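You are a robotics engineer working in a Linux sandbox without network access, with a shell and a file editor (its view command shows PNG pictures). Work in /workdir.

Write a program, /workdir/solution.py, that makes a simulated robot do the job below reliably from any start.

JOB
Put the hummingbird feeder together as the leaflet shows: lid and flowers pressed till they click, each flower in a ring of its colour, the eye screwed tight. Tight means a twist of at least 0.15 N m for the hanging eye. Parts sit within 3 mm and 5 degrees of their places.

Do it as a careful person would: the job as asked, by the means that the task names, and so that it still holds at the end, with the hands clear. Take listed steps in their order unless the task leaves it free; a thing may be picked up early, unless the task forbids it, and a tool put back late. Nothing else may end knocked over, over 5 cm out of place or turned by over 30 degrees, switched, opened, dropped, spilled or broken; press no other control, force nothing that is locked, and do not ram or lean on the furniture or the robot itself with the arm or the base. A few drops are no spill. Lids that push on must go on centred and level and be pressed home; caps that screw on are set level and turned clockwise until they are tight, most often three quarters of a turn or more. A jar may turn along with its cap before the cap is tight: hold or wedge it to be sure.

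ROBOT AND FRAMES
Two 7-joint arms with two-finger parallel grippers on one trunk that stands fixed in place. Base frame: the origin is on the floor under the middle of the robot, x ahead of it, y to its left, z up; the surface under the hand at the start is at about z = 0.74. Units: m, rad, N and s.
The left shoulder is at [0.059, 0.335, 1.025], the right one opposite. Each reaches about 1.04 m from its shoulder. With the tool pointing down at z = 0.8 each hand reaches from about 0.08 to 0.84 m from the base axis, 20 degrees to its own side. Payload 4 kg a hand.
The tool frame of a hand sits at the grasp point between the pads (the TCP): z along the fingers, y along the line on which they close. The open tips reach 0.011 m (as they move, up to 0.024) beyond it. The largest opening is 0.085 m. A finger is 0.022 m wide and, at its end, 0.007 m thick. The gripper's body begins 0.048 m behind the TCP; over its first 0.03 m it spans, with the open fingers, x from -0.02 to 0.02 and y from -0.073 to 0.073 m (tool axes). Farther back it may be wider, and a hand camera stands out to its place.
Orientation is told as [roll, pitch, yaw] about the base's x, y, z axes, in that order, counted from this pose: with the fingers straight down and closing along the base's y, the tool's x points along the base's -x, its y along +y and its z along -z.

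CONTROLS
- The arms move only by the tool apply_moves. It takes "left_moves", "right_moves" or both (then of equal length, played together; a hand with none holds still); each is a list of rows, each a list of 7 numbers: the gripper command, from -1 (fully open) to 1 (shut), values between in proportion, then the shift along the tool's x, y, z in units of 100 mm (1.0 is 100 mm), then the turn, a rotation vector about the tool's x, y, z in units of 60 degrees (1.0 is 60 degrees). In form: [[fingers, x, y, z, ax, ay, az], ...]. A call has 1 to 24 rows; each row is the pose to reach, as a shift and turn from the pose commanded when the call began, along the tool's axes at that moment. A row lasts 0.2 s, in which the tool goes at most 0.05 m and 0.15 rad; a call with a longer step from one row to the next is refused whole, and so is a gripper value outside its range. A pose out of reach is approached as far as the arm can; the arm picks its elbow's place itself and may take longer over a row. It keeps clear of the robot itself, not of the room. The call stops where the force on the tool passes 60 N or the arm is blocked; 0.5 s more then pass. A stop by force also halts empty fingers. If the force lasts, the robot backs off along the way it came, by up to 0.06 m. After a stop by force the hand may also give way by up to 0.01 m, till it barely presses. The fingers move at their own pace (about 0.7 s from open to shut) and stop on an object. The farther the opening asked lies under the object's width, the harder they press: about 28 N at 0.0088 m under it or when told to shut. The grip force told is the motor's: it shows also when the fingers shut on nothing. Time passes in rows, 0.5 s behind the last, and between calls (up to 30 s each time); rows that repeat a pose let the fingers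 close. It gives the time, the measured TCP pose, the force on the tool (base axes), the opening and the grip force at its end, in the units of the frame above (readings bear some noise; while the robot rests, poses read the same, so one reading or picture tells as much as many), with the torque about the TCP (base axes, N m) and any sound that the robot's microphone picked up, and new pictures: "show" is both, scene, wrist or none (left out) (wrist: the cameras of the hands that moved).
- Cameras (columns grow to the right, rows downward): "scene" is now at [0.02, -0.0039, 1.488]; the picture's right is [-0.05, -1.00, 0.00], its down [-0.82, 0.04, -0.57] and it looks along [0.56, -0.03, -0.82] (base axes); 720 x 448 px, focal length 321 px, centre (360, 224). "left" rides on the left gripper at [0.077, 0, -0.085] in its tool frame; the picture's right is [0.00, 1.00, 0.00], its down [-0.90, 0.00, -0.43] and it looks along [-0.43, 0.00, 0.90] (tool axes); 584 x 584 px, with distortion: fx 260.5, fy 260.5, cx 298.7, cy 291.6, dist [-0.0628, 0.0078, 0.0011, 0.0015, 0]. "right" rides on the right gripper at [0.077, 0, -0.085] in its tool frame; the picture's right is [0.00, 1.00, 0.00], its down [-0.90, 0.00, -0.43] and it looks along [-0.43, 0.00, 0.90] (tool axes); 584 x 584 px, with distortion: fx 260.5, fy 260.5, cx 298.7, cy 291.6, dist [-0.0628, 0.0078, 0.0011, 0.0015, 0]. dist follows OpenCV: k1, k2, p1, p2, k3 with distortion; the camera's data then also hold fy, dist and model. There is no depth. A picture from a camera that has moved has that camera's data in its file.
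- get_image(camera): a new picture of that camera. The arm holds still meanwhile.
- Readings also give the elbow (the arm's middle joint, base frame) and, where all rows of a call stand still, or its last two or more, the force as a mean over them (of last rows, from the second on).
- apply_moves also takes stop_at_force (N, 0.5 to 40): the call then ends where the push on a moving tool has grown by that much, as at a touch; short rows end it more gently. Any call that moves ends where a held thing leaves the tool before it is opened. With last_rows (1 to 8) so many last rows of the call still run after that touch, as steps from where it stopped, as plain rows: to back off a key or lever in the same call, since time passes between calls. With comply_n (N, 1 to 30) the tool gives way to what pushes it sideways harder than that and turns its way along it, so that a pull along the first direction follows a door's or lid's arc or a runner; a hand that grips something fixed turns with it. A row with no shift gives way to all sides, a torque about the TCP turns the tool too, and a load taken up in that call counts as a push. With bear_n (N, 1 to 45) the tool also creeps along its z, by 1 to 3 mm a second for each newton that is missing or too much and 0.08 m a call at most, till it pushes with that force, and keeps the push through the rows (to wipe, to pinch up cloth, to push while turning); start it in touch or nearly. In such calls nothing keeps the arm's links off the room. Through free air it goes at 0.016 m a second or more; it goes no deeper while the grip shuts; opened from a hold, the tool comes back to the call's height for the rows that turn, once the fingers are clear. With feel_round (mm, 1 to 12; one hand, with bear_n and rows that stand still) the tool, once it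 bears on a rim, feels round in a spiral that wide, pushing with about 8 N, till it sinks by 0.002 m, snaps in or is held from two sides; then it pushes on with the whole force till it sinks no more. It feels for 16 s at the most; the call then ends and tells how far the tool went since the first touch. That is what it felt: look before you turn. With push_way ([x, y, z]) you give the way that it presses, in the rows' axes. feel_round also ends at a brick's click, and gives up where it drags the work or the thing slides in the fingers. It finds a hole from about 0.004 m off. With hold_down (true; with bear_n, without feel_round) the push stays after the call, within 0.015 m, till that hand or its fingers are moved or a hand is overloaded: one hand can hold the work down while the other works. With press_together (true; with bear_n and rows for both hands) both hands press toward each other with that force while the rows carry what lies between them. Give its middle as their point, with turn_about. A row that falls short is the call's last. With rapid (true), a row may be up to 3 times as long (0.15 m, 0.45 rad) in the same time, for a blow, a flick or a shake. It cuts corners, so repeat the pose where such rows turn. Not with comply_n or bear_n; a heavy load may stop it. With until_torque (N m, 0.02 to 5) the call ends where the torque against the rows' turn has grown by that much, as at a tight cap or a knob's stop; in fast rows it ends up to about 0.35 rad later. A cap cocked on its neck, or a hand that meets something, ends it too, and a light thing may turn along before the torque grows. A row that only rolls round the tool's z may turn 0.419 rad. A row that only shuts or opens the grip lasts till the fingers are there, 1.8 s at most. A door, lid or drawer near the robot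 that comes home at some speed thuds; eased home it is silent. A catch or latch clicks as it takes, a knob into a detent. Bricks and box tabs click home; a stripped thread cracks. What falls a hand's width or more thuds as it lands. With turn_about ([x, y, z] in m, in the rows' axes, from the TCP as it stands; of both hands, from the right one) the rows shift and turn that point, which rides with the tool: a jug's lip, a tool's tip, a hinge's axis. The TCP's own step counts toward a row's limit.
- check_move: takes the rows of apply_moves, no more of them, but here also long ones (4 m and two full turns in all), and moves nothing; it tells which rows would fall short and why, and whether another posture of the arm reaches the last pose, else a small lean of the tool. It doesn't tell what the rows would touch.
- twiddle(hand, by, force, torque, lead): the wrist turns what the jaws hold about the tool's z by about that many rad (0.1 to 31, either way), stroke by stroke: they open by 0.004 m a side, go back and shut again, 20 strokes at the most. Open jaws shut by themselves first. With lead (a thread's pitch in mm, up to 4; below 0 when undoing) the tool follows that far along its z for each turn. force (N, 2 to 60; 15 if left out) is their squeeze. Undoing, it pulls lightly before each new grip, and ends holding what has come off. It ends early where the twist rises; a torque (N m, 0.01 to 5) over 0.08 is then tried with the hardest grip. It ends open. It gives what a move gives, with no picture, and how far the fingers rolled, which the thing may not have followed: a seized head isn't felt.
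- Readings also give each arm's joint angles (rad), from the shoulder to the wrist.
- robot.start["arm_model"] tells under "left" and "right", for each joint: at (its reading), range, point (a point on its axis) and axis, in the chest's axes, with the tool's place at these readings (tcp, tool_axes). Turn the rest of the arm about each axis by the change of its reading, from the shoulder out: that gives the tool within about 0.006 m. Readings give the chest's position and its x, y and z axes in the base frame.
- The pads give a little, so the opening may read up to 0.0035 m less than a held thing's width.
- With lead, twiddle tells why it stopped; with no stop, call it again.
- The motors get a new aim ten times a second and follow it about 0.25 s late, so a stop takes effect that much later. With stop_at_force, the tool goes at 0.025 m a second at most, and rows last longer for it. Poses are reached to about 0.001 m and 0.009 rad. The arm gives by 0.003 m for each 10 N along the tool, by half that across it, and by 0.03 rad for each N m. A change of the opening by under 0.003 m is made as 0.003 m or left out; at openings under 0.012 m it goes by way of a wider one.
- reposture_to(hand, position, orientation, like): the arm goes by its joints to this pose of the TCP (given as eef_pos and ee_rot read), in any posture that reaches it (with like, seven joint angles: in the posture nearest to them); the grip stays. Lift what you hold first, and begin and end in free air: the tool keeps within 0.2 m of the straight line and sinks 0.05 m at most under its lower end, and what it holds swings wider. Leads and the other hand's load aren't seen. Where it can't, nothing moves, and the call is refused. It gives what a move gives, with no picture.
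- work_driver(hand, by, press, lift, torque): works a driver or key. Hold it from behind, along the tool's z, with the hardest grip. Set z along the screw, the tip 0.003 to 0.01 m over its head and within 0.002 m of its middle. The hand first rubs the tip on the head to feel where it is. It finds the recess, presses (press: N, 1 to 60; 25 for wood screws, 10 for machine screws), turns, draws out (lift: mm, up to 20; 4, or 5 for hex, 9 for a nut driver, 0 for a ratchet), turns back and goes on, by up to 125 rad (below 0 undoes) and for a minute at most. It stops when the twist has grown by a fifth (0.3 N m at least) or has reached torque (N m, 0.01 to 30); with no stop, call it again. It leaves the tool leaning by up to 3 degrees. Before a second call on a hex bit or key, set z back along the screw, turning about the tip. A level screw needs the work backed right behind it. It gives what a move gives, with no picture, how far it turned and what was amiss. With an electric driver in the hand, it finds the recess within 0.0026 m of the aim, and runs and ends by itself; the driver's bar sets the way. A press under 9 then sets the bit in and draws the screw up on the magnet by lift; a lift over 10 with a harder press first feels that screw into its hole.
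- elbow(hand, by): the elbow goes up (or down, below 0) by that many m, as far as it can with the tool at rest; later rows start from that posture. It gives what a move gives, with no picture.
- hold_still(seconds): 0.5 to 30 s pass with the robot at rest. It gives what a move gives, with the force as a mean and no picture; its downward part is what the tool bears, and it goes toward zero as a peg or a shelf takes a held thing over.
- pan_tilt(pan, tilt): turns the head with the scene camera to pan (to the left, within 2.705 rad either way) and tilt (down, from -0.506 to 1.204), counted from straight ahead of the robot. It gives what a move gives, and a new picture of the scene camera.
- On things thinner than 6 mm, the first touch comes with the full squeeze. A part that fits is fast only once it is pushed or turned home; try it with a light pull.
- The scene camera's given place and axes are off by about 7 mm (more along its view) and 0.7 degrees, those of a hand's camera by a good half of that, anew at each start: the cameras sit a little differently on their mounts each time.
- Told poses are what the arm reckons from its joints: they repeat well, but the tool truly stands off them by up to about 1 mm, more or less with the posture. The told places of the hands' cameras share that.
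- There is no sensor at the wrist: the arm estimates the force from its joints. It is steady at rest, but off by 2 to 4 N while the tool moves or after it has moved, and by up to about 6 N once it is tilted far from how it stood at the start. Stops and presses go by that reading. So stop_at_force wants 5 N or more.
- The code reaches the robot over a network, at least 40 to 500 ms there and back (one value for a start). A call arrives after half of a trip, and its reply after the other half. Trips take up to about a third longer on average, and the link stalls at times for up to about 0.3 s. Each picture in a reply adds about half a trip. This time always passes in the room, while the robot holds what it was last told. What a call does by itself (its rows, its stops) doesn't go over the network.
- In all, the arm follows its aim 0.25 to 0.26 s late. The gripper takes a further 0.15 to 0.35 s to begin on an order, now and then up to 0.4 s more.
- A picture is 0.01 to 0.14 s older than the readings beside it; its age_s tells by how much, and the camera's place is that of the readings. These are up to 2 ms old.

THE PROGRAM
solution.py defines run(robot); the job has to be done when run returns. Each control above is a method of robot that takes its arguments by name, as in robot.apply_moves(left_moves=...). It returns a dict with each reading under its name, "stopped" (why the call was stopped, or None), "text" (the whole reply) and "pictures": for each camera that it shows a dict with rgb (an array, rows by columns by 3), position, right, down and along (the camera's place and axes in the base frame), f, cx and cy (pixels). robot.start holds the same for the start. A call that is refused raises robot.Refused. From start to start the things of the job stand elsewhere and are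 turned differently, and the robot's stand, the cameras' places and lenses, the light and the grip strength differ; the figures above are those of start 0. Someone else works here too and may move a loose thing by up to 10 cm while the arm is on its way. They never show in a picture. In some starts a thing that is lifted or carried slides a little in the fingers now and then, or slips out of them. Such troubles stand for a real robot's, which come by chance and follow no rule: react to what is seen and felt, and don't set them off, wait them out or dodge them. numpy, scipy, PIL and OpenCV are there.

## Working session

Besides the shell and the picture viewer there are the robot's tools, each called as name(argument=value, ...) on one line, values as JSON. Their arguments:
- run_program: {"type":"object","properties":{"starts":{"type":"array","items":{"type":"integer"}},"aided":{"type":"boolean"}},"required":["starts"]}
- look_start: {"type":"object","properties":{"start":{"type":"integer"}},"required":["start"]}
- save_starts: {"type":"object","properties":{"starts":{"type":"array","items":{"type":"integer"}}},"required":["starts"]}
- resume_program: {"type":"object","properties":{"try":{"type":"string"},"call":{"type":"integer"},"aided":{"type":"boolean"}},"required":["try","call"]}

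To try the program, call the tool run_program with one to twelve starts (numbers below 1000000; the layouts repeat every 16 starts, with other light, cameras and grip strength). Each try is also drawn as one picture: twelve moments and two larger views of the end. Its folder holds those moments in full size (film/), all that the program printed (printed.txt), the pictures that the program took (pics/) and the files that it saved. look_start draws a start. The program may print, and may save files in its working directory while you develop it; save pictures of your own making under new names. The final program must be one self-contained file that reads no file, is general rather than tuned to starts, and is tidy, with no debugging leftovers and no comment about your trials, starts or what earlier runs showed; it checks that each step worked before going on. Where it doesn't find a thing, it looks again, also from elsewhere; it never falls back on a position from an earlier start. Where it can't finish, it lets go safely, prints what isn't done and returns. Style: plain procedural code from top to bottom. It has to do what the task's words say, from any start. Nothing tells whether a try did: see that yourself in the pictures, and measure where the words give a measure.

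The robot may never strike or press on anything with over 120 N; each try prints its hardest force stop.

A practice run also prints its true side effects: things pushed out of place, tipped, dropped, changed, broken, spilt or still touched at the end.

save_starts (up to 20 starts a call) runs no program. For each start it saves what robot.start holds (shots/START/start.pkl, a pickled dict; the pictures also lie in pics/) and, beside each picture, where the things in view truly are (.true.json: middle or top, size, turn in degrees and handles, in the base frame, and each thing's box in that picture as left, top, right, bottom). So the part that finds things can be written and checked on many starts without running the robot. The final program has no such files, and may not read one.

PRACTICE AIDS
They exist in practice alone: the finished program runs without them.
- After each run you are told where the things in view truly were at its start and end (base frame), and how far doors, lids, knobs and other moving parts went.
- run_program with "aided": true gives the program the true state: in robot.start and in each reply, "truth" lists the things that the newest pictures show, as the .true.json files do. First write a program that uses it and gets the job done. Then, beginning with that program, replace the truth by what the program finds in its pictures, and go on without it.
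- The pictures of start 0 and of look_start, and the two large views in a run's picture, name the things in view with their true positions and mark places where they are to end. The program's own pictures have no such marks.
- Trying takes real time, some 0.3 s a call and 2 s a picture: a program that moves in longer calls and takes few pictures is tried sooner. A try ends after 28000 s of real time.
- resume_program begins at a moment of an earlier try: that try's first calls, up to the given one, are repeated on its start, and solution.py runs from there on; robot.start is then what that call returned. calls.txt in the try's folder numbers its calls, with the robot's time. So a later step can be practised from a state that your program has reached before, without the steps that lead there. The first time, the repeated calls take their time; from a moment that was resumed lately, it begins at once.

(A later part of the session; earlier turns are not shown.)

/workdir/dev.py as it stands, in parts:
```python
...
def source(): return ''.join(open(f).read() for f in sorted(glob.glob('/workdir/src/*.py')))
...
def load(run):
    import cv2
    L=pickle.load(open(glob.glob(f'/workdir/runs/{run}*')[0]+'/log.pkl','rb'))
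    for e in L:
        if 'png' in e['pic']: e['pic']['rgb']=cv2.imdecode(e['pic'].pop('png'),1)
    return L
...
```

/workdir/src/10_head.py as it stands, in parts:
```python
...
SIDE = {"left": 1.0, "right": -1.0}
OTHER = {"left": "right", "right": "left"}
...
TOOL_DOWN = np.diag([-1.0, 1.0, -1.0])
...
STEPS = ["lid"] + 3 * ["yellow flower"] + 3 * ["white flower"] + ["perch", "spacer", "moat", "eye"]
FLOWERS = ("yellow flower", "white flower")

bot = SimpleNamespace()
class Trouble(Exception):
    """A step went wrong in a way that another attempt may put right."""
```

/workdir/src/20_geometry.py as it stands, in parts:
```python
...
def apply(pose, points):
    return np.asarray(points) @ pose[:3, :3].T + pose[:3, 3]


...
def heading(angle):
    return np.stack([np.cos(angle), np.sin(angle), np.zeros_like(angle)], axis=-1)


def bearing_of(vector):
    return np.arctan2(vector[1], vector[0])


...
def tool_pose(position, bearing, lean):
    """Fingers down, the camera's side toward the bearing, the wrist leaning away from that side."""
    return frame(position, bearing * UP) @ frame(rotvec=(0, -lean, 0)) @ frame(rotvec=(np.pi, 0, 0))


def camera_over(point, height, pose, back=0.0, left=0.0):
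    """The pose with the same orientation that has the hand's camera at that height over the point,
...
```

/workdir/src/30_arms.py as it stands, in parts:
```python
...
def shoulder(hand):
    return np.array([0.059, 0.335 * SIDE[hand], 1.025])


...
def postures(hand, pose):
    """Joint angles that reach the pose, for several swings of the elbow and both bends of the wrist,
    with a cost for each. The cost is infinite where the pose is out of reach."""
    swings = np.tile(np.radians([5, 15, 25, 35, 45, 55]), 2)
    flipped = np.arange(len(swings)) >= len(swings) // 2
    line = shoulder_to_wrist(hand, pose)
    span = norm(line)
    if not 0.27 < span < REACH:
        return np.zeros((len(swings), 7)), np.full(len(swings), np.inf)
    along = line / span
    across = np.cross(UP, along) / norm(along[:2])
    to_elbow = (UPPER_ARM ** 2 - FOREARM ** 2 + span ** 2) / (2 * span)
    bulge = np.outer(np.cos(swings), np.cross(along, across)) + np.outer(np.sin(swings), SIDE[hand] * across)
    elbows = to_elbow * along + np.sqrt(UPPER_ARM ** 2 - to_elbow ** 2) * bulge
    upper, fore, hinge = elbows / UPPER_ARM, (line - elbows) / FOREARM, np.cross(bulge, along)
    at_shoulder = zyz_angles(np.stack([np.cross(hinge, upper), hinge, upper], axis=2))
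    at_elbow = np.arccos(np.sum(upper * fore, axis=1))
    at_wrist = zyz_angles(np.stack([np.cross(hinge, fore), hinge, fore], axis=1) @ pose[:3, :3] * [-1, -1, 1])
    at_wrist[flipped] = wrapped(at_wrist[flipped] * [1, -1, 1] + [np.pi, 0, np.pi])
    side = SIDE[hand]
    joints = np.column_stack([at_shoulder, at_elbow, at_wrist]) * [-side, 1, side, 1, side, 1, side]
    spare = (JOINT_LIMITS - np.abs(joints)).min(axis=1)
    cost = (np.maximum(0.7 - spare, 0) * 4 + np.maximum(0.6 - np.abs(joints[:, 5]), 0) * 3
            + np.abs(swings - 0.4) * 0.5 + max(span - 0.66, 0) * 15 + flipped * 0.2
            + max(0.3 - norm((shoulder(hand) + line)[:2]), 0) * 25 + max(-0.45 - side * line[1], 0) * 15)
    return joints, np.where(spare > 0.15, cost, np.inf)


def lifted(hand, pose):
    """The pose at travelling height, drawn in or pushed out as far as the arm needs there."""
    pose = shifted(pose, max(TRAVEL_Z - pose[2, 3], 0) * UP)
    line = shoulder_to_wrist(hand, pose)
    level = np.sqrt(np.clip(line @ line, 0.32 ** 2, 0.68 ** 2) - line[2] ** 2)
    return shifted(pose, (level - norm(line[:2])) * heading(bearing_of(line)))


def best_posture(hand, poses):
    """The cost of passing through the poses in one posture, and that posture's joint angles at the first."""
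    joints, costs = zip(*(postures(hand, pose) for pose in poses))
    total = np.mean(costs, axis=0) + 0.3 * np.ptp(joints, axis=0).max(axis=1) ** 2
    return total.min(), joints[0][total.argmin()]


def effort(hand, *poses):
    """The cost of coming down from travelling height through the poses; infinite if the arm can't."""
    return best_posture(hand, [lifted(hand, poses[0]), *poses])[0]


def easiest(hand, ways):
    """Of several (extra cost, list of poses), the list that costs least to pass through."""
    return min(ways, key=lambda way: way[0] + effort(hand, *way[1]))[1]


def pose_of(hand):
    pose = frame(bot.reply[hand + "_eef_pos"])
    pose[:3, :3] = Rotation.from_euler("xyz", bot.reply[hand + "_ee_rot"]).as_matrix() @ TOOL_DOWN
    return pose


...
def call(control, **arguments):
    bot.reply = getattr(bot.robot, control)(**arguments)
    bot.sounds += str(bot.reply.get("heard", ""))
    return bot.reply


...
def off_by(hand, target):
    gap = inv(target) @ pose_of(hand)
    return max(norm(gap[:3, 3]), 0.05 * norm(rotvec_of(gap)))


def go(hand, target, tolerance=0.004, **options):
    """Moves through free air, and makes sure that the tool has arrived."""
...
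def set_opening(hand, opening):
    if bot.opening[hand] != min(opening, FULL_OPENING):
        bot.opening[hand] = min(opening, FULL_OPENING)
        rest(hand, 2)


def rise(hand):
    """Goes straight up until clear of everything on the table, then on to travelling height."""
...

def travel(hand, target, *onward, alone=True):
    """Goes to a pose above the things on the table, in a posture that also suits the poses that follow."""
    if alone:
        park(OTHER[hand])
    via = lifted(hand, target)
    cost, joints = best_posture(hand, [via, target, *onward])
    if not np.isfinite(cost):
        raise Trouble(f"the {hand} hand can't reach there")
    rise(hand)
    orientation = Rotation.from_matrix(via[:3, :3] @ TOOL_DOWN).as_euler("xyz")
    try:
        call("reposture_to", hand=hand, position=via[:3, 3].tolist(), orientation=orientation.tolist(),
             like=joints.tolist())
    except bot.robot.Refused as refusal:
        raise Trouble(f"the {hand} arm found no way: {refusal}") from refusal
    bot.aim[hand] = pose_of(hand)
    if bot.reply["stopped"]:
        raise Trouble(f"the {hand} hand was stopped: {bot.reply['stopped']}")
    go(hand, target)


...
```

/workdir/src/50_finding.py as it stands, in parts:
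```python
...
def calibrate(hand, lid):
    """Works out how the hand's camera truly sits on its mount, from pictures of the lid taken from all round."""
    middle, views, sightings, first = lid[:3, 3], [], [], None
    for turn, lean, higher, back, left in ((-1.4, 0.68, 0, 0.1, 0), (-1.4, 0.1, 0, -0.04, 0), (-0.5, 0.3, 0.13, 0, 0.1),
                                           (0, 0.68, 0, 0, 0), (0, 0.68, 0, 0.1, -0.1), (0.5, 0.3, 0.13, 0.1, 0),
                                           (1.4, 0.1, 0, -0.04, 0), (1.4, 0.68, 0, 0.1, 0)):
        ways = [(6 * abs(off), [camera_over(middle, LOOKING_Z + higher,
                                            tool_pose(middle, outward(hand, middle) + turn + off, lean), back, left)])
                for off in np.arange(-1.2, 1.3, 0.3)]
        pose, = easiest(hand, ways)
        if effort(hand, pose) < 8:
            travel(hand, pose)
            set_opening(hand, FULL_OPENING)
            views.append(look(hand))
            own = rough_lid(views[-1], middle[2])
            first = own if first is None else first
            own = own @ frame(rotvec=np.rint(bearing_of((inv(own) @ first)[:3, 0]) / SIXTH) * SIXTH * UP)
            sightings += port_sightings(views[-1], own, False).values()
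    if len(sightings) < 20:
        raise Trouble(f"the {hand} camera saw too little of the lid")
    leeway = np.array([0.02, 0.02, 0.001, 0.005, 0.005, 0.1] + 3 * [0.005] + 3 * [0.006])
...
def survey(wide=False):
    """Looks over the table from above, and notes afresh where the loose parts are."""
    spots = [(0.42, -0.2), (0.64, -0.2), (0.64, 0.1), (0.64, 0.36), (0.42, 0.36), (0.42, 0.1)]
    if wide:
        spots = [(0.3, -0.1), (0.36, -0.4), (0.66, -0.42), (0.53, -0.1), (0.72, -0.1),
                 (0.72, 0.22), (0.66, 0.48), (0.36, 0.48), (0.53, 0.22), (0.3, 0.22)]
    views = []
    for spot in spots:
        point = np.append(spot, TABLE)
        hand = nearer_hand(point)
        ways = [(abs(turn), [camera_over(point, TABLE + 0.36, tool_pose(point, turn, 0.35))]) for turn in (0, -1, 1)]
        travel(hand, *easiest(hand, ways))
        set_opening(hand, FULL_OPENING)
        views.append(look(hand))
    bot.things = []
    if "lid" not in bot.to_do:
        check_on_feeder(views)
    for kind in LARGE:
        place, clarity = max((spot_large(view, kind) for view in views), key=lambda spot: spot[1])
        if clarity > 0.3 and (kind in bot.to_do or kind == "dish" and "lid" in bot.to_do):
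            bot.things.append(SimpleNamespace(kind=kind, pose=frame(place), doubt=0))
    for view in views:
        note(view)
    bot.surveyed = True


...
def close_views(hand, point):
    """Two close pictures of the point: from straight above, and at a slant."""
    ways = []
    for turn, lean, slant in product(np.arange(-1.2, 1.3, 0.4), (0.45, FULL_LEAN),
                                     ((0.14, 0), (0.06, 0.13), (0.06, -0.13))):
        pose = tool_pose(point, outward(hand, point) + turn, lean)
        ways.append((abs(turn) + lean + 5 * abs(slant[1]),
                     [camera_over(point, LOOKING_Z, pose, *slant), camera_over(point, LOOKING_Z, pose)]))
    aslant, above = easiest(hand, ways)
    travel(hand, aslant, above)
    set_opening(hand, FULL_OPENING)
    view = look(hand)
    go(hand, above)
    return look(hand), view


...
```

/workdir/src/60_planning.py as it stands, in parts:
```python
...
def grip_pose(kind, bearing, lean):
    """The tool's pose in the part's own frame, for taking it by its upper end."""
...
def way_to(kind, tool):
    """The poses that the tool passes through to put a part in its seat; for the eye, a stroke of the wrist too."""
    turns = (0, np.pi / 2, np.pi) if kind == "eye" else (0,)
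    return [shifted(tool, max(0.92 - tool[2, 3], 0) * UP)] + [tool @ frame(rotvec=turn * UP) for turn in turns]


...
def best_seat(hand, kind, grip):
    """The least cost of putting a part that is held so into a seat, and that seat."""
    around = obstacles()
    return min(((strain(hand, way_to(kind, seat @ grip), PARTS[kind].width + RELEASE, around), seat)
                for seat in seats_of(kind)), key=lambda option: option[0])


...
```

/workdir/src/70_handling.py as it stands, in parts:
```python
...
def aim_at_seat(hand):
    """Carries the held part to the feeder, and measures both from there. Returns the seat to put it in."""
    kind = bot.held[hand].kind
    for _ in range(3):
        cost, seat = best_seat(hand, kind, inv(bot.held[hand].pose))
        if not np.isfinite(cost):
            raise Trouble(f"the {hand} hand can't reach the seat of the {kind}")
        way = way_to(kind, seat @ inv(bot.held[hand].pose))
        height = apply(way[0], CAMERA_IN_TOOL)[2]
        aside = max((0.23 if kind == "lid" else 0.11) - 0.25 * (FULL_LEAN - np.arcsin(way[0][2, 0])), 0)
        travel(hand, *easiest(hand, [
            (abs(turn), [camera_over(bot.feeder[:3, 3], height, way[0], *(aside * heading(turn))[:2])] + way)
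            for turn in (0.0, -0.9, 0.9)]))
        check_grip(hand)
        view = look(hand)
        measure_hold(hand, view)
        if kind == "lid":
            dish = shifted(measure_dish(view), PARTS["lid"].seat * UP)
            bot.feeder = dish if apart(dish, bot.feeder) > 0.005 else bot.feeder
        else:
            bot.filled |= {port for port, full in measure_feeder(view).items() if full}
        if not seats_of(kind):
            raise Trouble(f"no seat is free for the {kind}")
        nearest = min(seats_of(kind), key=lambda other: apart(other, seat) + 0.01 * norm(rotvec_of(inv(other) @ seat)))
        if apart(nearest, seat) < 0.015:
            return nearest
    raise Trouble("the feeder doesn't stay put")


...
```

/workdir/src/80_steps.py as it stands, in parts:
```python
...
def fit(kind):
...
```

```bash
cd /workdir && cat src/80_steps.py driver.py dev.py solution.py; cut -c1-300 runs/023*/printed.txt
```

```text
# ---------------------------------------------------------------- the steps

def fetch(kind):
    """Finds a part and takes it by its upper end. Returns the hand that has it."""
    thing = find(kind)
    onward = seat_costs(kind)
    hand, grip, width, by_foot = plan_pick(thing, onward)
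    pick_up(hand, thing, grip, width, tilt_of(thing.pose) * by_foot)
    if by_foot:
        pass_on(hand, *plan_pass(hand, onward))
        return OTHER[hand]
    return hand


def find_dish():
    """Measures where the dish stands, once a hand's camera has been checked on the lid."""
    if not bot.calibrated:
        lids = [thing.pose for thing in bot.things if thing.kind == "lid"]
        if not lids:
            survey(wide=True)
            lids = [thing.pose for thing in bot.things if thing.kind == "lid"]
        if not lids:
            raise Trouble("no lid is to be seen")
        calibrate(nearer_hand(lids[0][:3, 3]), lids[0])
    dish = find("dish")
    bot.feeder = shifted(dish.pose, PARTS["lid"].seat * UP)
    bot.things = [thing for thing in bot.things if thing is not dish]


def confirm_seated(hand, kind, seat):
    """Looks whether the part that was just put on sits where it belongs, and notes it as fitted."""
    views = close_views(hand, bot.feeder[:3, 3])
    filled = measure_feeder(*views)
    if kind == "lid":
        pose = measure_lid(views, seat[2, 3], False, np.array([0.02, 0.02, 0.02, 0.05, 0.05, 0.3]))[0]
    else:
        seat = min(seats_of(kind), key=lambda other: apart(other, seat) + 0.01 * norm(rotvec_of(inv(other) @ seat)))
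        pose = measure_round(views, kind, seat, np.array([0.02, 0.02, 0.02, 0, 0, 0]))
    if pose is None or norm((pose - seat)[:3, 3]) > 0.0028 or tilt_of(pose) > 0.05:
        raise Trouble(f"the {kind} doesn't sit right")
    if kind == "perch" and abs(wrapped(spoke_bearing(views[0], pose) - bearing_of(seat[:3, 0]), THIRD)) > 0.06:
        raise Trouble("the perch's spokes don't lie midway between the flowers")
    bot.filled |= {port for port, full in filled.items() if full}
    bot.fitted.append((kind, inv(bot.feeder) @ seat))


def hold_feeder(hand):
    """Presses on the lid with shut fingers, in a gap between two flowers that no spoke runs through."""
    ways = []
    for gap, turn, lean in product(np.pi / 2 + THIRD * np.arange(3), (0, -0.2, 0.2), (-0.79, -0.95)):
        point = apply(bot.feeder, 0.061 * heading(gap) + RING[0] * UP)
        tool = tool_pose(np.zeros(3), bearing_of(bot.feeder[:3, 0]) + gap + turn, lean)
        tool = shifted(tool, point - apply(tool, [0.011, 0, finger_reach(0)]))
        above = shifted(tool, 0.025 * UP)
        ways.append((10 * abs(turn) - lean, [above @ frame([0, 0, -0.13]), above, tool]))
    away, above, tool = easiest(hand, ways)
    set_opening(hand, 0)
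    travel(hand, away, above, tool, alone=False)
    go(hand, above, tolerance=0.001)
    if descend(hand, shifted(tool, -0.005 * UP)) > 0.009:
        raise Trouble("the fingers met something above the lid")
    rest(hand, 6, bear_n=22, hold_down=True, push_way=(-tool[2, :3]).tolist())


def release_feeder(hand):
    bot.aim[hand] = pose_of(hand)
    move(hand, shifted(pose_of(hand), 0.03 * UP), step=0.01)
    move(hand, pose_of(hand) @ frame([0, 0, -0.13]))
    park(hand)


def roll(hand, angle, step, lead=THREAD_PITCH, **options):
    """Turns the tool about its own axis, clockwise from above, following the thread. Returns why it stopped."""
    turns = np.linspace(0, angle, int(abs(angle) / step) + 2)[1:]
    stopped = play(hand, [(lead * turn / (2 * np.pi) * UP, turn * UP) for turn in turns], **options)
    bot.aim[hand] = pose_of(hand)
    return stopped


def has_caught(hand):
    """Whether the eye is on the thread: a light pull meets resistance."""
    here = pose_of(hand)
    caught = move(hand, shifted(here, 0.007 * UP), step=0.001, stop_at_force=8)
    move(hand, here, step=0.002)
    return bool(caught)


def screw_down(hand, start):
    """Turns the eye, half a turn at a time, until it is tight. Returns the twist reached and the turns made."""
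    strokes, twist = 0, 0
    for _ in range(24):
        done = (bearing_of((inv(start) @ pose_of(hand))[:3, 0]) + np.pi / 2) % (2 * np.pi) - np.pi / 2
        stopped = roll(hand, np.pi - done, 0.25 if strokes < 10 else 0.14, until_torque=TIGHT)
        if strokes == 0 and bot.held[hand] and not has_caught(hand):
            raise Trouble("the eye doesn't catch the thread")
        twist = bot.reply[hand + "_ft_torque"][2]
        bot.held[hand] = None
        set_opening(hand, 0.045)
        twist -= bot.reply[hand + "_ft_torque"][2]
        if stopped and twist > 0.6 * TIGHT:
            break
        if not stopped:
            strokes += 1
            roll(hand, -np.pi, 0.4, lead=0)
            go(hand, shifted(start, -strokes * THREAD_PITCH / 2 * UP), tolerance=0.0006)
        set_opening(hand, 0)
        if not 0.002 < width_of(hand) < 0.012:
            set_opening(hand, 0.045)
            raise Trouble("the eye is no longer between the fingers")
    return twist, strokes / 2


def fit_eye(hand):
    seat = aim_at_seat(hand)
    thread(hand, seat)
    try:
        hold_feeder(OTHER[hand])
        twist, turns = screw_down(hand, pose_of(hand))
    finally:
        release_feeder(OTHER[hand])
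    rise(hand)
    print(f"The eye took {turns} turns and a twist of {twist:.2f} N m.")


def fit(kind):
    if not bot.surveyed:
        survey()
        bot.bounds = bot.bounds or [work_area()]
    if kind == "lid":
        find_dish()
    else:
        for hand in HANDS:
            if hand not in bot.calibrated:
                calibrate(hand, bot.feeder)
    hand = fetch(kind)
    if kind == "eye":
        fit_eye(hand)
    else:
        confirm_seated(hand, kind, put_in_seat(hand))


def recover():
    """Gets both hands empty and into free air after something went wrong."""
    for hand in HANDS:
        bot.aim[hand] = pose_of(hand)
        rise(hand)
    for hand in HANDS:
        if bot.held[hand] and width_of(hand) > 0.002:
            put_down(hand)
            rise(hand)
        bot.held[hand] = None
    bot.surveyed = False


def attempt(kind):
    """Fits one part, with fresh looks after each mishap. Returns whether it is in place."""
    for _ in range(6):
        try:
            fit(kind)
            return True
        except Trouble as trouble:
            print(f"While fitting the {kind}: {trouble}.")
        try:
            recover()
        except Trouble as trouble:
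            print(f"While making room: {trouble}.")
    return False


def run(robot):
    vars(bot).update(robot=robot, reply=robot.start, sounds="", held=dict.fromkeys(HANDS),
                     opening=dict.fromkeys(HANDS, FULL_OPENING), mount=dict.fromkeys(HANDS, np.eye(4)), calibrated=[],
                     things=[], bounds=[], surveyed=False, feeder=frame([0.5, 0, TABLE]), fitted=[], filled=set(),
                     to_do=list(STEPS))
    bot.aim = {hand: pose_of(hand) for hand in HANDS}
    while bot.to_do and attempt(bot.to_do[0]):
        print(f"The {bot.to_do.pop(0)} is in place.")
    for hand in HANDS:
        park(hand)
    print("Not done: " + ", ".join(bot.to_do) + "." if bot.to_do else "The feeder is complete.")
# development driver: runs the program with logging and comparisons against the truth
import copy,traceback,os
exec(open('/workdir/dev.py').read())
exec(source())
_run=run
G=globals()
def _truth(kind,near=None):
    for e in P.log[::-1][:3]:
        T=[t for t in e['truth'] or [] if NAMES.get(t['name'])==kind]
        if T: return min(T,key=lambda t:norm(np.array(t['centre'])-near)) if near is not None else T[0]
def _cmp(kind,pose):
    c=apply(pose,np.array([0,0,(np.vstack(SHAPES[kind])[:,2].max())/2]))
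    t=_truth(kind,c); s=f"{kind} at {c} tilt {np.degrees(tilt_of(pose)):.0f} turn {np.degrees(bearing_of(pose[:3,0])):.1f}"
    if t: s+=f" | err {((c-t['centre'])*1000).round(1)} true tilt {t['tilt']} yaw {t['yaw']}"
    return s
def _d(tool): return 'b%d l%d'%(np.degrees(bearing_of(tool[:3,0])),np.degrees(np.arcsin(tool[2,0])))
def _wrap(name,after=None,before=None,tag=None):
    f=G[name]
    def g(*a,**k):
        old=P.tag
        if tag: P.tag=tag(*a,**k)
        if before: before(*a,**k)
        try: r=f(*a,**k)
        finally: P.tag=old
        if after:
            try: after(r,*a,**k)
            except Exception: traceback.print_exc()
        return r
    G[name]=g
def _state(kind):
    st={k:v for k,v in vars(bot).items() if k not in('robot','reply')}
    pickle.dump(st,open(f'state_{P.n}.pkl','wb')); print(f"== #{P.n} t={bot.reply['clock']:.0f} {kind}")
def _examined(r,thing): print('  examine',r,_cmp(thing.kind,thing.pose))
def _ms(r,views,kind,place): print(f'     match {kind} {r[1]:.3f} tilt {np.degrees(tilt_of(r[0])):.0f} z {points_of(kind,r[0])[:,2].min():.4f}')
def _hold(r,hand,view):
    h=bot.held[hand]; print('  held',_cmp(h.kind,pose_of(hand)@h.pose),'moved',((pose_of(hand)@h.pose-pose_of(hand)@G['_h0'])[:3,3]*1000).round(1))
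def _instrument():
    _wrap('fit',before=_state)
    _wrap('survey',tag=lambda **k:'survey',after=lambda r,**k:print('  survey',[(t.kind,*t.pose[:2,3].round(2).tolist()) for t in bot.things]))
    _wrap('calibrate',tag=lambda *a:'calibrate',after=lambda r,h,l:print('  mount',h,(bot.mount[h][:3,3]*1000).round(1),(rotvec_of(bot.mount[h])*1000).round(1)))
    _wrap('examine',tag=lambda t:'examine '+t.kind,after=_examined)
    _wrap('match_small',after=_ms)
    _wrap('look_again',tag=lambda h,t:'again '+t.kind,after=lambda r,h,t:print('  again',_cmp(t.kind,t.pose)))
    _wrap('pick_up',before=lambda h,t,g,*a:print('  pick',h,_d(t.pose@g)),after=lambda r,h,*a:print('  width',width_of(h)))
    _wrap('aim_at_seat',tag=lambda h:'aim '+bot.held[h].kind,after=lambda r,h:print('  aim',h,_d(r@inv(bot.held[h].pose)),_cmp('lid',bot.feeder) if bot.fitted else _cmp('dish',shifted(bot.feeder,-.026*UP))))
    _wrap('measure_hold',before=lambda h,v:G.update(_h0=bot.held[h].pose),after=_hold)
    _wrap('measure_dish',after=lambda r,v:print('  ',_cmp('dish',r)))
    _wrap('thread',after=lambda r,*a:print(f'  thread above {r[1]*1000:.1f}'))
    _wrap('confirm_seated',tag=lambda h,k,s:'confirm '+k)
    _wrap('measure_round',after=lambda r,v,k,*a:print('     round',len(v),r is not None and _cmp(k,r)))
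    _wrap('pass_on',tag=lambda *a:'pass')
def run(robot):
    global P
    P=Proxy(robot,1)
    P.extra=lambda h:dict(mount=bot.mount.get(h),held=copy.deepcopy(bot.held.get(h)),feeder=bot.feeder)
    _instrument()
    try:
        if RESUME:
            vars(bot).update(pickle.load(open(RESUME,'rb')),robot=P,reply=robot.start)
            if 'left_eef_pos' not in robot.start: bot.reply=P.hold_still(seconds=0.5)
            main()
        else: _run(P)
    finally:
        print('cpu',time.process_time(),'clock',P.last['clock'],'calls',P.n); P.save()
def main():
    while bot.to_do and attempt(bot.to_do[0]): print(f"The {bot.to_do.pop(0)} is in place.")
    for hand in HANDS: park(hand)
import glob,pickle,time,json,os
import numpy as np
np.set_printoptions(precision=4,suppress=True,linewidth=170)
def source(): return ''.join(open(f).read() for f in sorted(glob.glob('/workdir/src/*.py')))
class Proxy:
    def __init__(s,robot,verbose=1):
        s._r=robot; s.start=robot.start; s.Refused=robot.Refused; s.log=[]; s.last=robot.start; s.verbose=verbose; s.n=0; s.tag=''; s.extra=lambda h:{}
    def __getattr__(s,name):
        f=getattr(s._r,name)
        def g(**kw):
            s.n+=1
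            try: r=f(**kw)
            except s.Refused as e:
                print('      REFUSED',name,str(e)[:300]); raise
            if 'left_eef_pos' in r: s.last=r
            for c,p in (r.get('pictures') or {}).items():
                s.log.append(dict(n=s.n,tag=s.tag,h=c,pic=p,r={k:v for k,v in s.last.items() if k not in('pictures','text','arm_model','truth')},truth=r.get('truth'),**s.extra(c)))
            if name!='get_image' and name!='check_move':
                h=kw.get('hand') or ('left' if 'left_moves' in kw else 'right')
                extra={k:v for k,v in r.items() if k not in s.start and 'joints allow' not in k and 'mean force' not in k and k not in('pictures','truth') and not k.startswith('stopped') and 'still pressing' not in k}
                if s.verbose>1 or (s.verbose and (r['stopped'] or extra)):
                    opt={k:v for k,v in kw.items() if k in('stop_at_force','bear_n','feel_round','until_torque')}
                    print(f"    #{s.n} {r['clock']:.1f} {name[:5]} {h[0]} p",r[h+'_eef_pos'],'F',r[h+'_ft_force'],'w',r[h+'_gripper_width'],r[h+'_grasp_force'],opt or '',(r['stopped'] or '')[:130],extra or '')
            return r
        return g
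    def save(s):
        import cv2
        for e in s.log:
            if 'rgb' in e['pic']:
                p=dict(e['pic']); p['png']=cv2.imencode('.png',p.pop('rgb'))[1]; e['pic']=p
        pickle.dump(s.log,open('log.pkl','wb'))
def load(run):
    import cv2
    L=pickle.load(open(glob.glob(f'/workdir/runs/{run}*')[0]+'/log.pkl','rb'))
    for e in L:
        if 'png' in e['pic']: e['pic']['rgb']=cv2.imdecode(e['pic'].pop('png'),1)
    return L
NAMES={'feeder dish':'dish','red feeder lid':'lid','yellow feeder flower':'yellow flower','white feeder flower':'white flower','perch ring':'perch','spacer tube':'spacer','ant moat':'moat','hanging eye':'eye'}
def mkview(G,pic,r,h,mount=None,held=None):
    from types import SimpleNamespace as NS
    G['bot'].reply=r; G['bot'].held={h:held}; G['bot'].mount={h:np.eye(4) if mount is None else mount}
    G['bot'].robot=NS(get_image=lambda camera:{'pictures':{h:pic}})
    return G['look'](h)
RESUME=None
exec(open('/workdir/driver.py').read())
== #0 t=0 lid
  survey [('dish', 0.5, 0.01), ('lid', 0.42, 0.21), ('perch', 0.56, -0.29), ('eye', 0.5, -0.13), ('spacer', 0.5, -0.44), ('yellow flower', 0.65, -0.05), ('white flower', 0.74, -0.16), ('moat', 0.76, -0.24), ('white flower', 0.62, 0.19), ('yellow flower', 0.7, -0.04), ('spacer', 0.71, 0.05), ('yellow
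  mount left [ 5.2 -1.2 -7.1] [-6.7 -3.1 -3. ]
   dish at [0.506  0.0034 0.8   ] tilt 0 turn 0.0 | err [-1.   0.4  0. ] true tilt 0 yaw -112.0
  examine True dish at [0.506  0.0034 0.8   ] tilt 0 turn 0.0 | err [-1.   0.4  0. ] true tilt 0 yaw -112.0
  examine True lid at [0.4223 0.2053 0.7521] tilt 0 turn 107.4 | err [-0.7  0.3  0.1] true tilt 0 yaw -12.0
  pick left b-117 l38
     round 1 lid at [0.4226 0.206  0.7521] tilt 0 turn 107.4 | err [-0.4  1.   0.1] true tilt 0 yaw -12.0
  again lid at [0.4226 0.206  0.7521] tilt 0 turn 107.4 | err [-0.4  1.   0.1] true tilt 0 yaw -12.0
  width 0.0267
      REFUSED reposture_to it found no way there; nothing moved
While fitting the lid: the left arm found no way: it found no way there; nothing moved.
    #80 199.2 apply l p [0.3276, -0.0323, 0.7783] F [1.5, 0.1, 2.6] w 0.0267 27.9 {'stop_at_force': 6} stopped in row 12 (left hand): the force on the tool changed by as much as was asked; the commanded pose now lies on the row's lin 
== #83 t=204 lid
  survey [('dish', 0.51, 0.0), ('lid', 0.32, -0.04), ('perch', 0.56, -0.29), ('eye', 0.5, -0.13), ('spacer', 0.5, -0.44), ('yellow flower', 0.65, -0.05), ('white flower', 0.74, -0.16), ('moat', 0.76, -0.24), ('white flower', 0.62, 0.19), ('yellow flower', 0.7, -0.05), ('spacer', 0.71, 0.04), ('yello
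   dish at [0.506  0.0033 0.8   ] tilt 0 turn 0.0 | err [-1.   0.3  0. ] true tilt 0 yaw -112.0
  examine True dish at [0.506  0.0033 0.8   ] tilt 0 turn 0.0 | err [-1.   0.3  0. ] true tilt 0 yaw -112.0
  examine True lid at [ 0.3188 -0.04    0.7522] tilt 0 turn 89.9 | err [-1.2  1.   0.2] true tilt 0 yaw -30.0
  pick left b-135 l39
     round 1 lid at [ 0.3191 -0.0393  0.7522] tilt 0 turn 89.9 | err [-0.9  1.7  0.2] true tilt 0 yaw -30.0
  again lid at [ 0.3191 -0.0393  0.7522] tilt 0 turn 89.9 | err [-0.9  1.7  0.2] true tilt 0 yaw -30.0
  width 0.0267
      REFUSED reposture_to it found no way there; nothing moved
While fitting the lid: the left arm found no way: it found no way there; nothing moved.
    #134 315.3 apply l p [0.3279, -0.0325, 0.7794] F [0.5, 0.7, 4.4] w 0.0267 27.8 {'stop_at_force': 6} stopped in row 12 (left hand): the force on the tool changed by as much as was asked; the commanded pose now lies on the row's lin 
== #137 t=320 lid
  survey [('dish', 0.51, 0.0), ('lid', 0.32, -0.04), ('perch', 0.56, -0.29), ('eye', 0.5, -0.13), ('spacer', 0.5, -0.44), ('yellow flower', 0.65, -0.05), ('white flower', 0.75, -0.16), ('moat', 0.76, -0.24), ('white flower', 0.62, 0.19), ('yellow flower', 0.71, -0.05), ('spacer', 0.71, 0.04), ('yell
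   dish at [0.5058 0.0035 0.8   ] tilt 0 turn 0.0 | err [-1.2  0.5  0. ] true tilt 0 yaw -112.0
  examine True dish at [0.5058 0.0035 0.8   ] tilt 0 turn 0.0 | err [-1.2  0.5  0. ] true tilt 0 yaw -112.0
  examine True lid at [ 0.3191 -0.0399  0.7522] tilt 0 turn 89.8 | err [-0.9  1.1  0.2] true tilt 0 yaw -30.0
  pick left b-135 l38
     round 1 lid at [ 0.3192 -0.0394  0.7522] tilt 0 turn 89.8 | err [-0.8  1.6  0.2] true tilt 0 yaw -30.0
  again lid at [ 0.3192 -0.0394  0.7522] tilt 0 turn 89.8 | err [-0.8  1.6  0.2] true tilt 0 yaw -30.0
  width 0.0267
      REFUSED reposture_to it found no way there; nothing moved
While fitting the lid: the left arm found no way: it found no way there; nothing moved.
    #188 431.5 apply l p [0.3274, -0.032, 0.7791] F [0.4, -0.7, 3.3] w 0.0267 28.1 {'stop_at_force': 6} stopped in row 12 (left hand): the force on the tool changed by as much as was asked; the commanded pose now lies on the row's lin 
== #191 t=437 lid
  survey [('dish', 0.51, 0.0), ('lid', 0.32, -0.04), ('perch', 0.56, -0.29), ('eye', 0.5, -0.13), ('spacer', 0.5, -0.44), ('yellow flower', 0.65, -0.05), ('white flower', 0.75, -0.16), ('moat', 0.76, -0.24), ('white flower', 0.62, 0.19), ('yellow flower', 0.7, -0.05), ('spacer', 0.71, 0.04), ('yello
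   dish at [0.5057 0.0036 0.8   ] tilt 0 turn 0.0 | err [-1.3  0.6  0. ] true tilt 0 yaw -112.0
  examine True dish at [0.5057 0.0036 0.8   ] tilt 0 turn 0.0 | err [-1.3  0.6  0. ] true tilt 0 yaw -112.0
  examine True lid at [ 0.3187 -0.0395  0.7523] tilt 0 turn 90.2 | err [-1.3  0.5  0.3] true tilt 0 yaw -30.0
  pick left b-134 l38
     round 1 lid at [ 0.3189 -0.0391  0.7523] tilt 0 turn 90.2 | err [-1.1  0.9  0.3] true tilt 0 yaw -30.0
  again lid at [ 0.3189 -0.0391  0.7523] tilt 0 turn 90.2 | err [-1.1  0.9  0.3] true tilt 0 yaw -30.0
  width 0.0273
      REFUSED reposture_to it found no way there; nothing moved
While fitting the lid: the left arm found no way: it found no way there; nothing moved.
    #242 548.0 apply l p [0.3274, -0.0329, 0.7791] F [-1.0, -0.2, 5.1] w 0.0267 27.8 {'stop_at_force': 6} stopped in row 13 (left hand): the force on the tool changed by as much as was asked; the commanded pose now lies on the row's lin 
== #245 t=553 lid
  survey [('dish', 0.51, 0.0), ('lid', 0.32, -0.04), ('perch', 0.56, -0.29), ('eye', 0.5, -0.13), ('spacer', 0.5, -0.44), ('yellow flower', 0.65, -0.05), ('white flower', 0.75, -0.16), ('moat', 0.76, -0.24), ('white flower', 0.62, 0.19), ('yellow flower', 0.71, -0.05), ('spacer', 0.71, 0.04), ('yell
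   dish at [0.5059 0.0033 0.8   ] tilt 0 turn 0.0 | err [-1.1  0.3  0. ] true tilt 0 yaw -112.0
  examine True dish at [0.5059 0.0033 0.8   ] tilt 0 turn 0.0 | err [-1.1  0.3  0. ] true tilt 0 yaw -112.0
  examine True lid at [ 0.3192 -0.0398  0.7521] tilt 0 turn 89.7 | err [-0.8  1.2  0.1] true tilt 0 yaw -30.0
  pick left b-135 l38
     round 1 lid at [ 0.3192 -0.0394  0.7521] tilt 0 turn 89.7 | err [-0.8  1.6  0.1] true tilt 0 yaw -30.0
  again lid at [ 0.3192 -0.0394  0.7521] tilt 0 turn 89.7 | err [-0.8  1.6  0.1] true tilt 0 yaw -30.0
  width 0.0267
      REFUSED reposture_to it found no way there; nothing moved
While fitting the lid: the left arm found no way: it found no way there; nothing moved.
    #297 666.6 apply l p [0.3277, -0.0329, 0.7784] F [0.1, -0.7, 1.2] w 0.0267 27.9 {'stop_at_force': 6} stopped in row 13 (left hand): the force on the tool changed by as much as was asked; the commanded pose now lies on the row's lin 
== #300 t=672 lid
  survey [('dish', 0.51, 0.0), ('lid', 0.32, -0.04), ('perch', 0.56, -0.29), ('eye', 0.5, -0.13), ('spacer', 0.5, -0.44), ('yellow flower', 0.65, -0.05), ('white flower', 0.75, -0.16), ('moat', 0.76, -0.24), ('white flower', 0.62, 0.19), ('yellow flower', 0.71, -0.05), ('spacer', 0.71, 0.04), ('yell
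   dish at [0.5059 0.0032 0.8   ] tilt 0 turn 0.0 | err [-1.1  0.2  0. ] true tilt 0 yaw -112.0
  examine True dish at [0.5059 0.0032 0.8   ] tilt 0 turn 0.0 | err [-1.1  0.2  0. ] true tilt 0 yaw -112.0
  examine True lid at [ 0.3194 -0.0399  0.752 ] tilt 0 turn 89.8 | err [-1.6  1.1  0. ] true tilt 0 yaw -30.0
  pick left b-135 l38
     round 1 lid at [ 0.3198 -0.0394  0.752 ] tilt 0 turn 89.8 | err [-1.2  1.6  0. ] true tilt 0 yaw -30.0
  again lid at [ 0.3198 -0.0394  0.752 ] tilt 0 turn 89.8 | err [-1.2  1.6  0. ] true tilt 0 yaw -30.0
  width 0.0267
      REFUSED reposture_to it found no way there; nothing moved
While fitting the lid: the left arm found no way: it found no way there; nothing moved.
    #353 785.9 apply l p [0.328, -0.0328, 0.7788] F [0.5, 0.3, 4.1] w 0.0267 27.6 {'stop_at_force': 6} stopped in row 12 (left hand): the force on the tool changed by as much as was asked; the commanded pose now lies on the row's lin 
Not done: lid, yellow flower, yellow flower, yellow flower, white flower, white flower, white flower, perch, spacer, moat, eye.
cpu 20.832215044 clock 799.9 calls 358
```

```bash
cd /workdir && ls runs/023*/ | head -30; sed -n '60,84p' runs/023*/calls.txt | cut -c1-400
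```

```text
calls.txt
film
film.png
log.pkl
pics
printed.txt
solution.py
state_0.pkl
state_137.pkl
state_191.pkl
state_245.pkl
state_300.pkl
state_83.pkl
60 165.0 s apply_moves
61 165.4 s get_image
62 167.3 s apply_moves
63 167.7 s get_image
64 170.3 s apply_moves
65 172.7 s reposture_to
66 174.3 s apply_moves
67 176.2 s apply_moves
68 177.8 s apply_moves
69 178.2 s get_image
70 179.7 s apply_moves
71 182.3 s apply_moves
72 184.5 s apply_moves
73 186.4 s apply_moves
74 188.0 s apply_moves
75 189.6 s apply_moves
76 192.7 s reposture_to
77 194.4 s apply_moves
78 196.0 s apply_moves
79 199.2 s apply_moves
80 200.8 s apply_moves
81 202.7 s apply_moves
82 204.3 s apply_moves
83 211.5 s reposture_to
84 212.7 s apply_moves
```

View /workdir/start0/pics/000_scene.png

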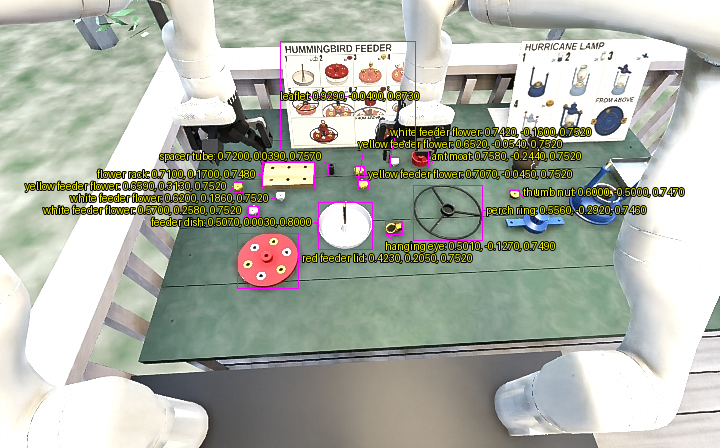

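```bash
cd /workdir && cat > t_ref.py <<'E'
exec(open('dev.py').read()); exec(source())
vars(bot).update(pickle.load(open(glob.glob('runs/023*/state_83.pkl')[0],'rb')))
bot.things=[t for t in bot.things if t.kind!='lid']
hand='left';kind='lid'
grip=grip_pose('lid',0,FULL_LEAN)
cost,seat=best_seat(hand,kind,grip)
way=way_to(kind,seat@grip); print(cost,np.degrees(bearing_of(way[0][:3,0])),way[0][:3,3])
height=apply(way[0],CAMERA_IN_TOOL)[2]
for turn in (0,-.9,.9,-1.5,1.5):
    p=camera_over(bot.feeder[:3,3],height,way[0],*(0.23*heading(np.array(turn)))[:2])
    print(turn,p[:3,3],'wrist',apply(lifted(hand,p),[0,0,-WRIST_TO_TCP]),lifted(hand,p)[:3,3],effort(hand,p,*way),best_posture(hand,[lifted(hand,p),p,*way])[1])
E
python t_ref.py
```

```text
0.3884017885007359 15.000000000000002 [0.4957 0.0007 0.92  ]
0 [ 0.2776 -0.0578  0.92  ] wrist [ 0.0897 -0.1081  1.2407] [ 0.2776 -0.0578  1.    ] 2.2388832872111855 [ 1.3721  0.44   -0.1851  1.6922  0.7687  1.307  -2.1307]
-0.9 [ 0.4083 -0.2093  0.92  ] wrist [ 0.2203 -0.2596  1.2407] [ 0.4083 -0.2093  1.    ] 1.547676992145531 [ 1.259   0.8286 -0.1118  0.9666  0.772   1.4273 -1.7446]
0.9 [0.3151 0.1388 0.92  ] wrist [0.1271 0.0884 1.2407] [0.3151 0.1388 1.    ] inf [ 0.3215  0.0775 -1.0375  2.2391  0.8655  1.0996 -2.1268]
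-1.5 [ 0.5435 -0.2241  0.92  ] wrist [ 0.3411 -0.2449  1.2407] [ 0.5291 -0.1945  1.    ] 1.8427706654357046 [ 1.082   0.9157 -0.1044  0.7881  0.7698  1.3742 -1.5345]
1.5 [0.4247 0.2192 0.92  ] wrist [0.2367 0.1688 1.2407] [0.4247 0.2192 1.    ] inf [-0.6024  0.0661 -1.4126  2.2695  1.0248  0.781  -1.793 ]
```

View /workdir/runs/023_start0/film.png

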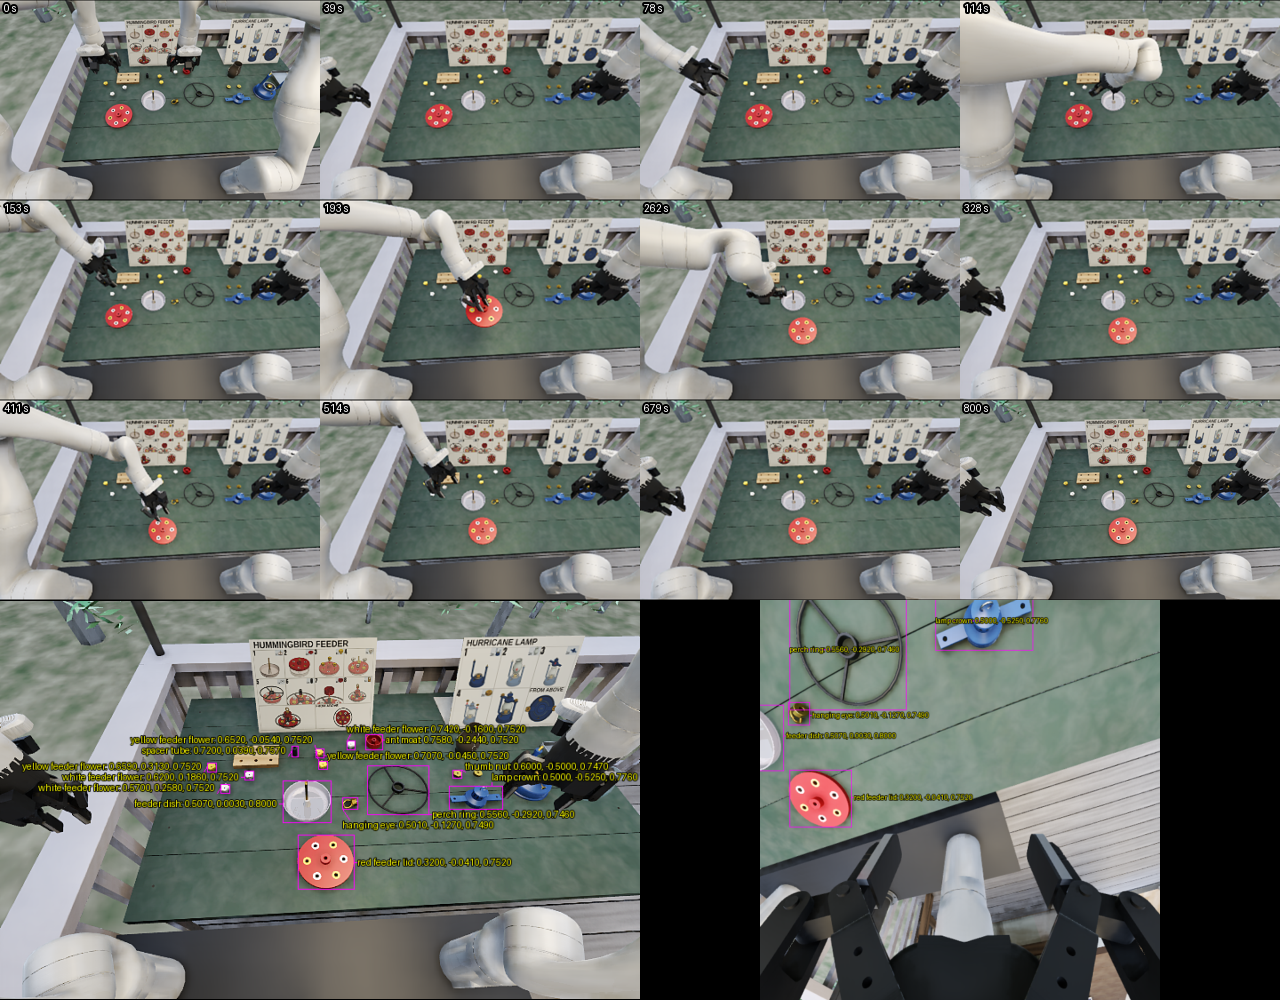

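```bash
cd /workdir && python - <<'E'
import re
def sub(f,a,b,n=1):
    s=open(f).read(); assert s.count(a)>=1,(f,a); open(f,'w').write(s.replace(a,b) if n==0 else s.replace(a,b,n))
sub('src/30_arms.py','''    cost = (np.maximum(0.7 - spare, 0) * 4 + np.maximum(0.6 - np.abs(joints[:, 5]), 0) * 3
            + np.abs(swings - 0.4) * 0.5 + max(span - 0.66, 0) * 15 + flipped * 0.2
            + max(0.3 - norm((shoulder(hand) + line)[:2]), 0) * 25 + max(-0.45 - side * line[1], 0) * 15)
    return joints, np.where(spare > 0.15, cost, np.inf)
''','''    off_trunk = norm((shoulder(hand) + np.linspace(elbows, line, 4))[..., :2], axis=2).min(axis=0)
    cost = (np.maximum(0.7 - spare, 0) * 4 + np.maximum(0.6 - np.abs(joints[:, 5]), 0) * 3
            + np.abs(swings - 0.4) * 0.5 + max(span - 0.66, 0) * 15 + flipped * 0.2
            + np.maximum(0.28 - off_trunk, 0) * 25 + max(-0.45 - side * line[1], 0) * 15)
    return joints, np.where((spare > 0.15) & (off_trunk > 0.18), cost, np.inf)
''')
sub('src/30_arms.py','''def easiest(hand, ways):
    """Of several (extra cost, list of poses), the list that costs least to pass through."""
    return min(ways, key=lambda way: way[0] + effort(hand, *way[1]))[1]


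''','')
s=open('src/30_arms.py').read()
i=s.index('def travel(')
s=s[:i]+'''def swing_to(hand, poses):
    """Brings the arm over the first of the poses, in a posture that suits them all. Returns whether it found a way."""
    via = lifted(hand, poses[0])
    cost, joints = best_posture(hand, [via, *poses])
    if not np.isfinite(cost):
        return False
    rise(hand)
    orientation = Rotation.from_matrix(via[:3, :3] @ TOOL_DOWN).as_euler("xyz")
    try:
        call("reposture_to", hand=hand, position=via[:3, 3].tolist(), orientation=orientation.tolist(),
             like=joints.tolist())
    except bot.robot.Refused:
        return False
    bot.aim[hand] = pose_of(hand)
    if bot.reply["stopped"]:
        raise Trouble(f"the {hand} hand was stopped: {bot.reply['stopped']}")
    return True


def park(hand):
    place = tool_pose([0.3, 0.42 * SIDE[hand], 1.05], 0.35 * SIDE[hand], 0)
    if off_by(hand, place) > 0.02:
        swing_to(hand, [place])
        go(hand, place)


def travel_easiest(hand, ways, alone=True):
    """Of several ways, each an extra cost and a list of poses, takes the easiest that the arm finds, as far as its
    first pose, which lies above the things on the table. Returns that way's poses."""
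    if alone:
        park(OTHER[hand])
    ways = sorted(ways, key=lambda way: way[0] + effort(hand, *way[1]))[:4]
    for _ in range(2):
        for _, poses in ways:
            if swing_to(hand, poses):
                go(hand, poses[0])
                return poses
        park(hand)
    raise Trouble(f"the {hand} arm finds no way there")


def travel(hand, *poses, alone=True):
    travel_easiest(hand, [(0, poses)], alone)


'''
open('src/30_arms.py','w').write(s)
sub('src/50_finding.py','''        pose, = easiest(hand, ways)
        if effort(hand, pose) < 8:
            travel(hand, pose)
''','''        if min(effort(hand, *poses) for _, poses in ways) < 8:
            travel_easiest(hand, ways)
''')
sub('src/50_finding.py','travel(hand, *easiest(hand, ways))','travel_easiest(hand, ways)')
sub('src/50_finding.py','''    aslant, above = easiest(hand, ways)
    travel(hand, aslant, above)
''','''    _, above = travel_easiest(hand, ways)
''')
sub('src/70_handling.py','''        travel(hand, *easiest(hand, [
            (abs(turn), [camera_over(bot.feeder[:3, 3], height, way[0], *(aside * heading(turn))[:2])] + way)
            for turn in (0.0, -0.9, 0.9)]))
''','''        looks = {turn: camera_over(bot.feeder[:3, 3], height, way[0], *(aside * heading(turn))[:2])
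                 for turn in (0.0, -0.6, 0.6, -1.2, 1.2)}
        travel_easiest(hand, [(abs(turn), [pose] + way) for turn, pose in looks.items()])
''')
sub('src/80_steps.py','''    away, above, tool = easiest(hand, ways)
    set_opening(hand, 0)
    travel(hand, away, above, tool, alone=False)
''','''    set_opening(hand, 0)
    _, above, tool = travel_easiest(hand, ways, alone=False)
''')
sub('src/80_steps.py','for _ in range(6):\n        try:\n            fit(kind)','for _ in range(TRIES):\n        try:\n            fit(kind)')
sub('src/10_head.py','FLOWERS = (','TRIES = 6\nFLOWERS = (')
sub('driver.py',"_run=run\n","_run=run\nTRIES=globals().get('DEV_TRIES',TRIES)\n")
E
grep -n "easiest" src/*.py; printf "RESUME=None\nDEV_TRIES=2\nexec(open('/workdir/driver.py').read())\n" > solution.py; python t_plan.py "[0,3]" 2>&1 | tail -30
```

```text
src/30_arms.py:175:def travel_easiest(hand, ways, alone=True):
src/30_arms.py:176:    """Of several ways, each an extra cost and a list of poses, takes the easiest that the arm finds, as far as its
src/30_arms.py:191:    travel_easiest(hand, [(0, poses)], alone)
src/50_finding.py:13:            travel_easiest(hand, ways)
src/50_finding.py:75:        travel_easiest(hand, ways)
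src/50_finding.py:106:    _, above = travel_easiest(hand, ways)
src/70_handling.py:106:        travel_easiest(hand, [(abs(turn), [pose] + way) for turn, pose in looks.items()])
src/80_steps.py:57:    _, above, tool = travel_easiest(hand, ways, alone=False)
layout 0 [0.507 0.003]
  lid            [0.42 0.2 ] l pick b-117 l 38 0.1 0.9 | place b   8 l 38 0.2 0.2  t 0.6
  yellow flower  [ 0.65 -0.05] r pick b   3 l 20 0.1 0.0 | place b  23 l 20 0.5 0.1  t 1.5
  yellow flower  [ 0.71 -0.04] l pick b  10 l 38 0.1 0.4 | place b -96 l 38 0.1 0.7  t 1.0
  yellow flower  [0.66 0.31] l pick b  -2 l  0 0.4 0.0 | place b -21 l  0 0.4 0.3  t 0.7
  white flower   [ 0.74 -0.16] r pick b -18 l 38 0.1 0.0 | place b  98 l 38 0.1 0.7  t 1.6
  white flower   [0.62 0.19] l pick b   3 l 20 0.1 0.0 | place b  -6 l 20 0.2 0.1  t 1.2
  white flower   [0.57 0.26] l pick b  45 l 20 0.1 0.1 | place b-126 l 20 0.3 0.6  t 0.8
  perch          [ 0.56 -0.29] r pick b -43 l 38 0.8 0.2 | place b  68 l 38 1.2 7.8  t 0.2
  spacer         [0.72 0.04] l pick b  14 l 38 0.1 0.1 | place b   8 l 38 0.2 0.3  t 1.3
  moat           [ 0.76 -0.24] r pick b -17 l 38 0.1 0.0 | place b -21 l 38 0.1 0.3  t 0.9
  eye            [ 0.5  -0.15] r pick b -86 l  0 0.2 0.0 | pass [0.  0.9 0.4] 0.0 0.0 | place b  38 l  0 3.1 0.2  t 0.6
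layout 3 [0.508 0.119]
  lid            [0.41 0.31] l pick b  89 l 38 0.9 0.6 | place b  47 l 38 0.3 0.2  t 0.7
  yellow flower  [0.63 0.14] l pick b -39 l 20 0.2 0.1 | place b  32 l 20 0.1 0.1  t 1.6
  yellow flower  [0.68 0.01] l pick b  16 l 38 0.1 0.2 | place b -87 l 38 0.2 0.6  t 1.1
  yellow flower  [0.63 0.28] l pick b  -3 l  0 0.3 0.0 | place b -27 l  0 0.2 0.0  t 0.7
  white flower   [0.71 0.1 ] l pick b  -3 l 20 0.1 0.0 | place b  77 l 20 0.5 0.3  t 1.5
  white flower   [0.64 0.09] l pick b   0 l 20 0.1 0.0 | place b-132 l 20 0.3 0.6  t 1.2
  white flower   [0.8  0.27] l pick b   0 l 20 0.2 0.0 | place b -12 l 20 1.2 0.0  t 0.6
  perch          [ 0.46 -0.17] l pick b -85 l 38 0.7 1.4 | place b  62 l 38 0.6 7.3  t 0.1
  spacer         [0.68 0.15] l pick b  14 l 38 0.1 0.0 | place b  32 l 38 0.3 0.2  t 1.0
  moat           [ 0.67 -0.2 ] r pick b -26 l 38 0.1 0.1 | place b   2 l 38 0.1 0.7  t 0.7
  eye            [ 0.72 -0.3 ] r pick b-116 l  0 1.0 0.0 | pass [0.  0.9 0.4] 0.0 0.0 | place b  17 l  0 3.0 0.0  t 0.5
```

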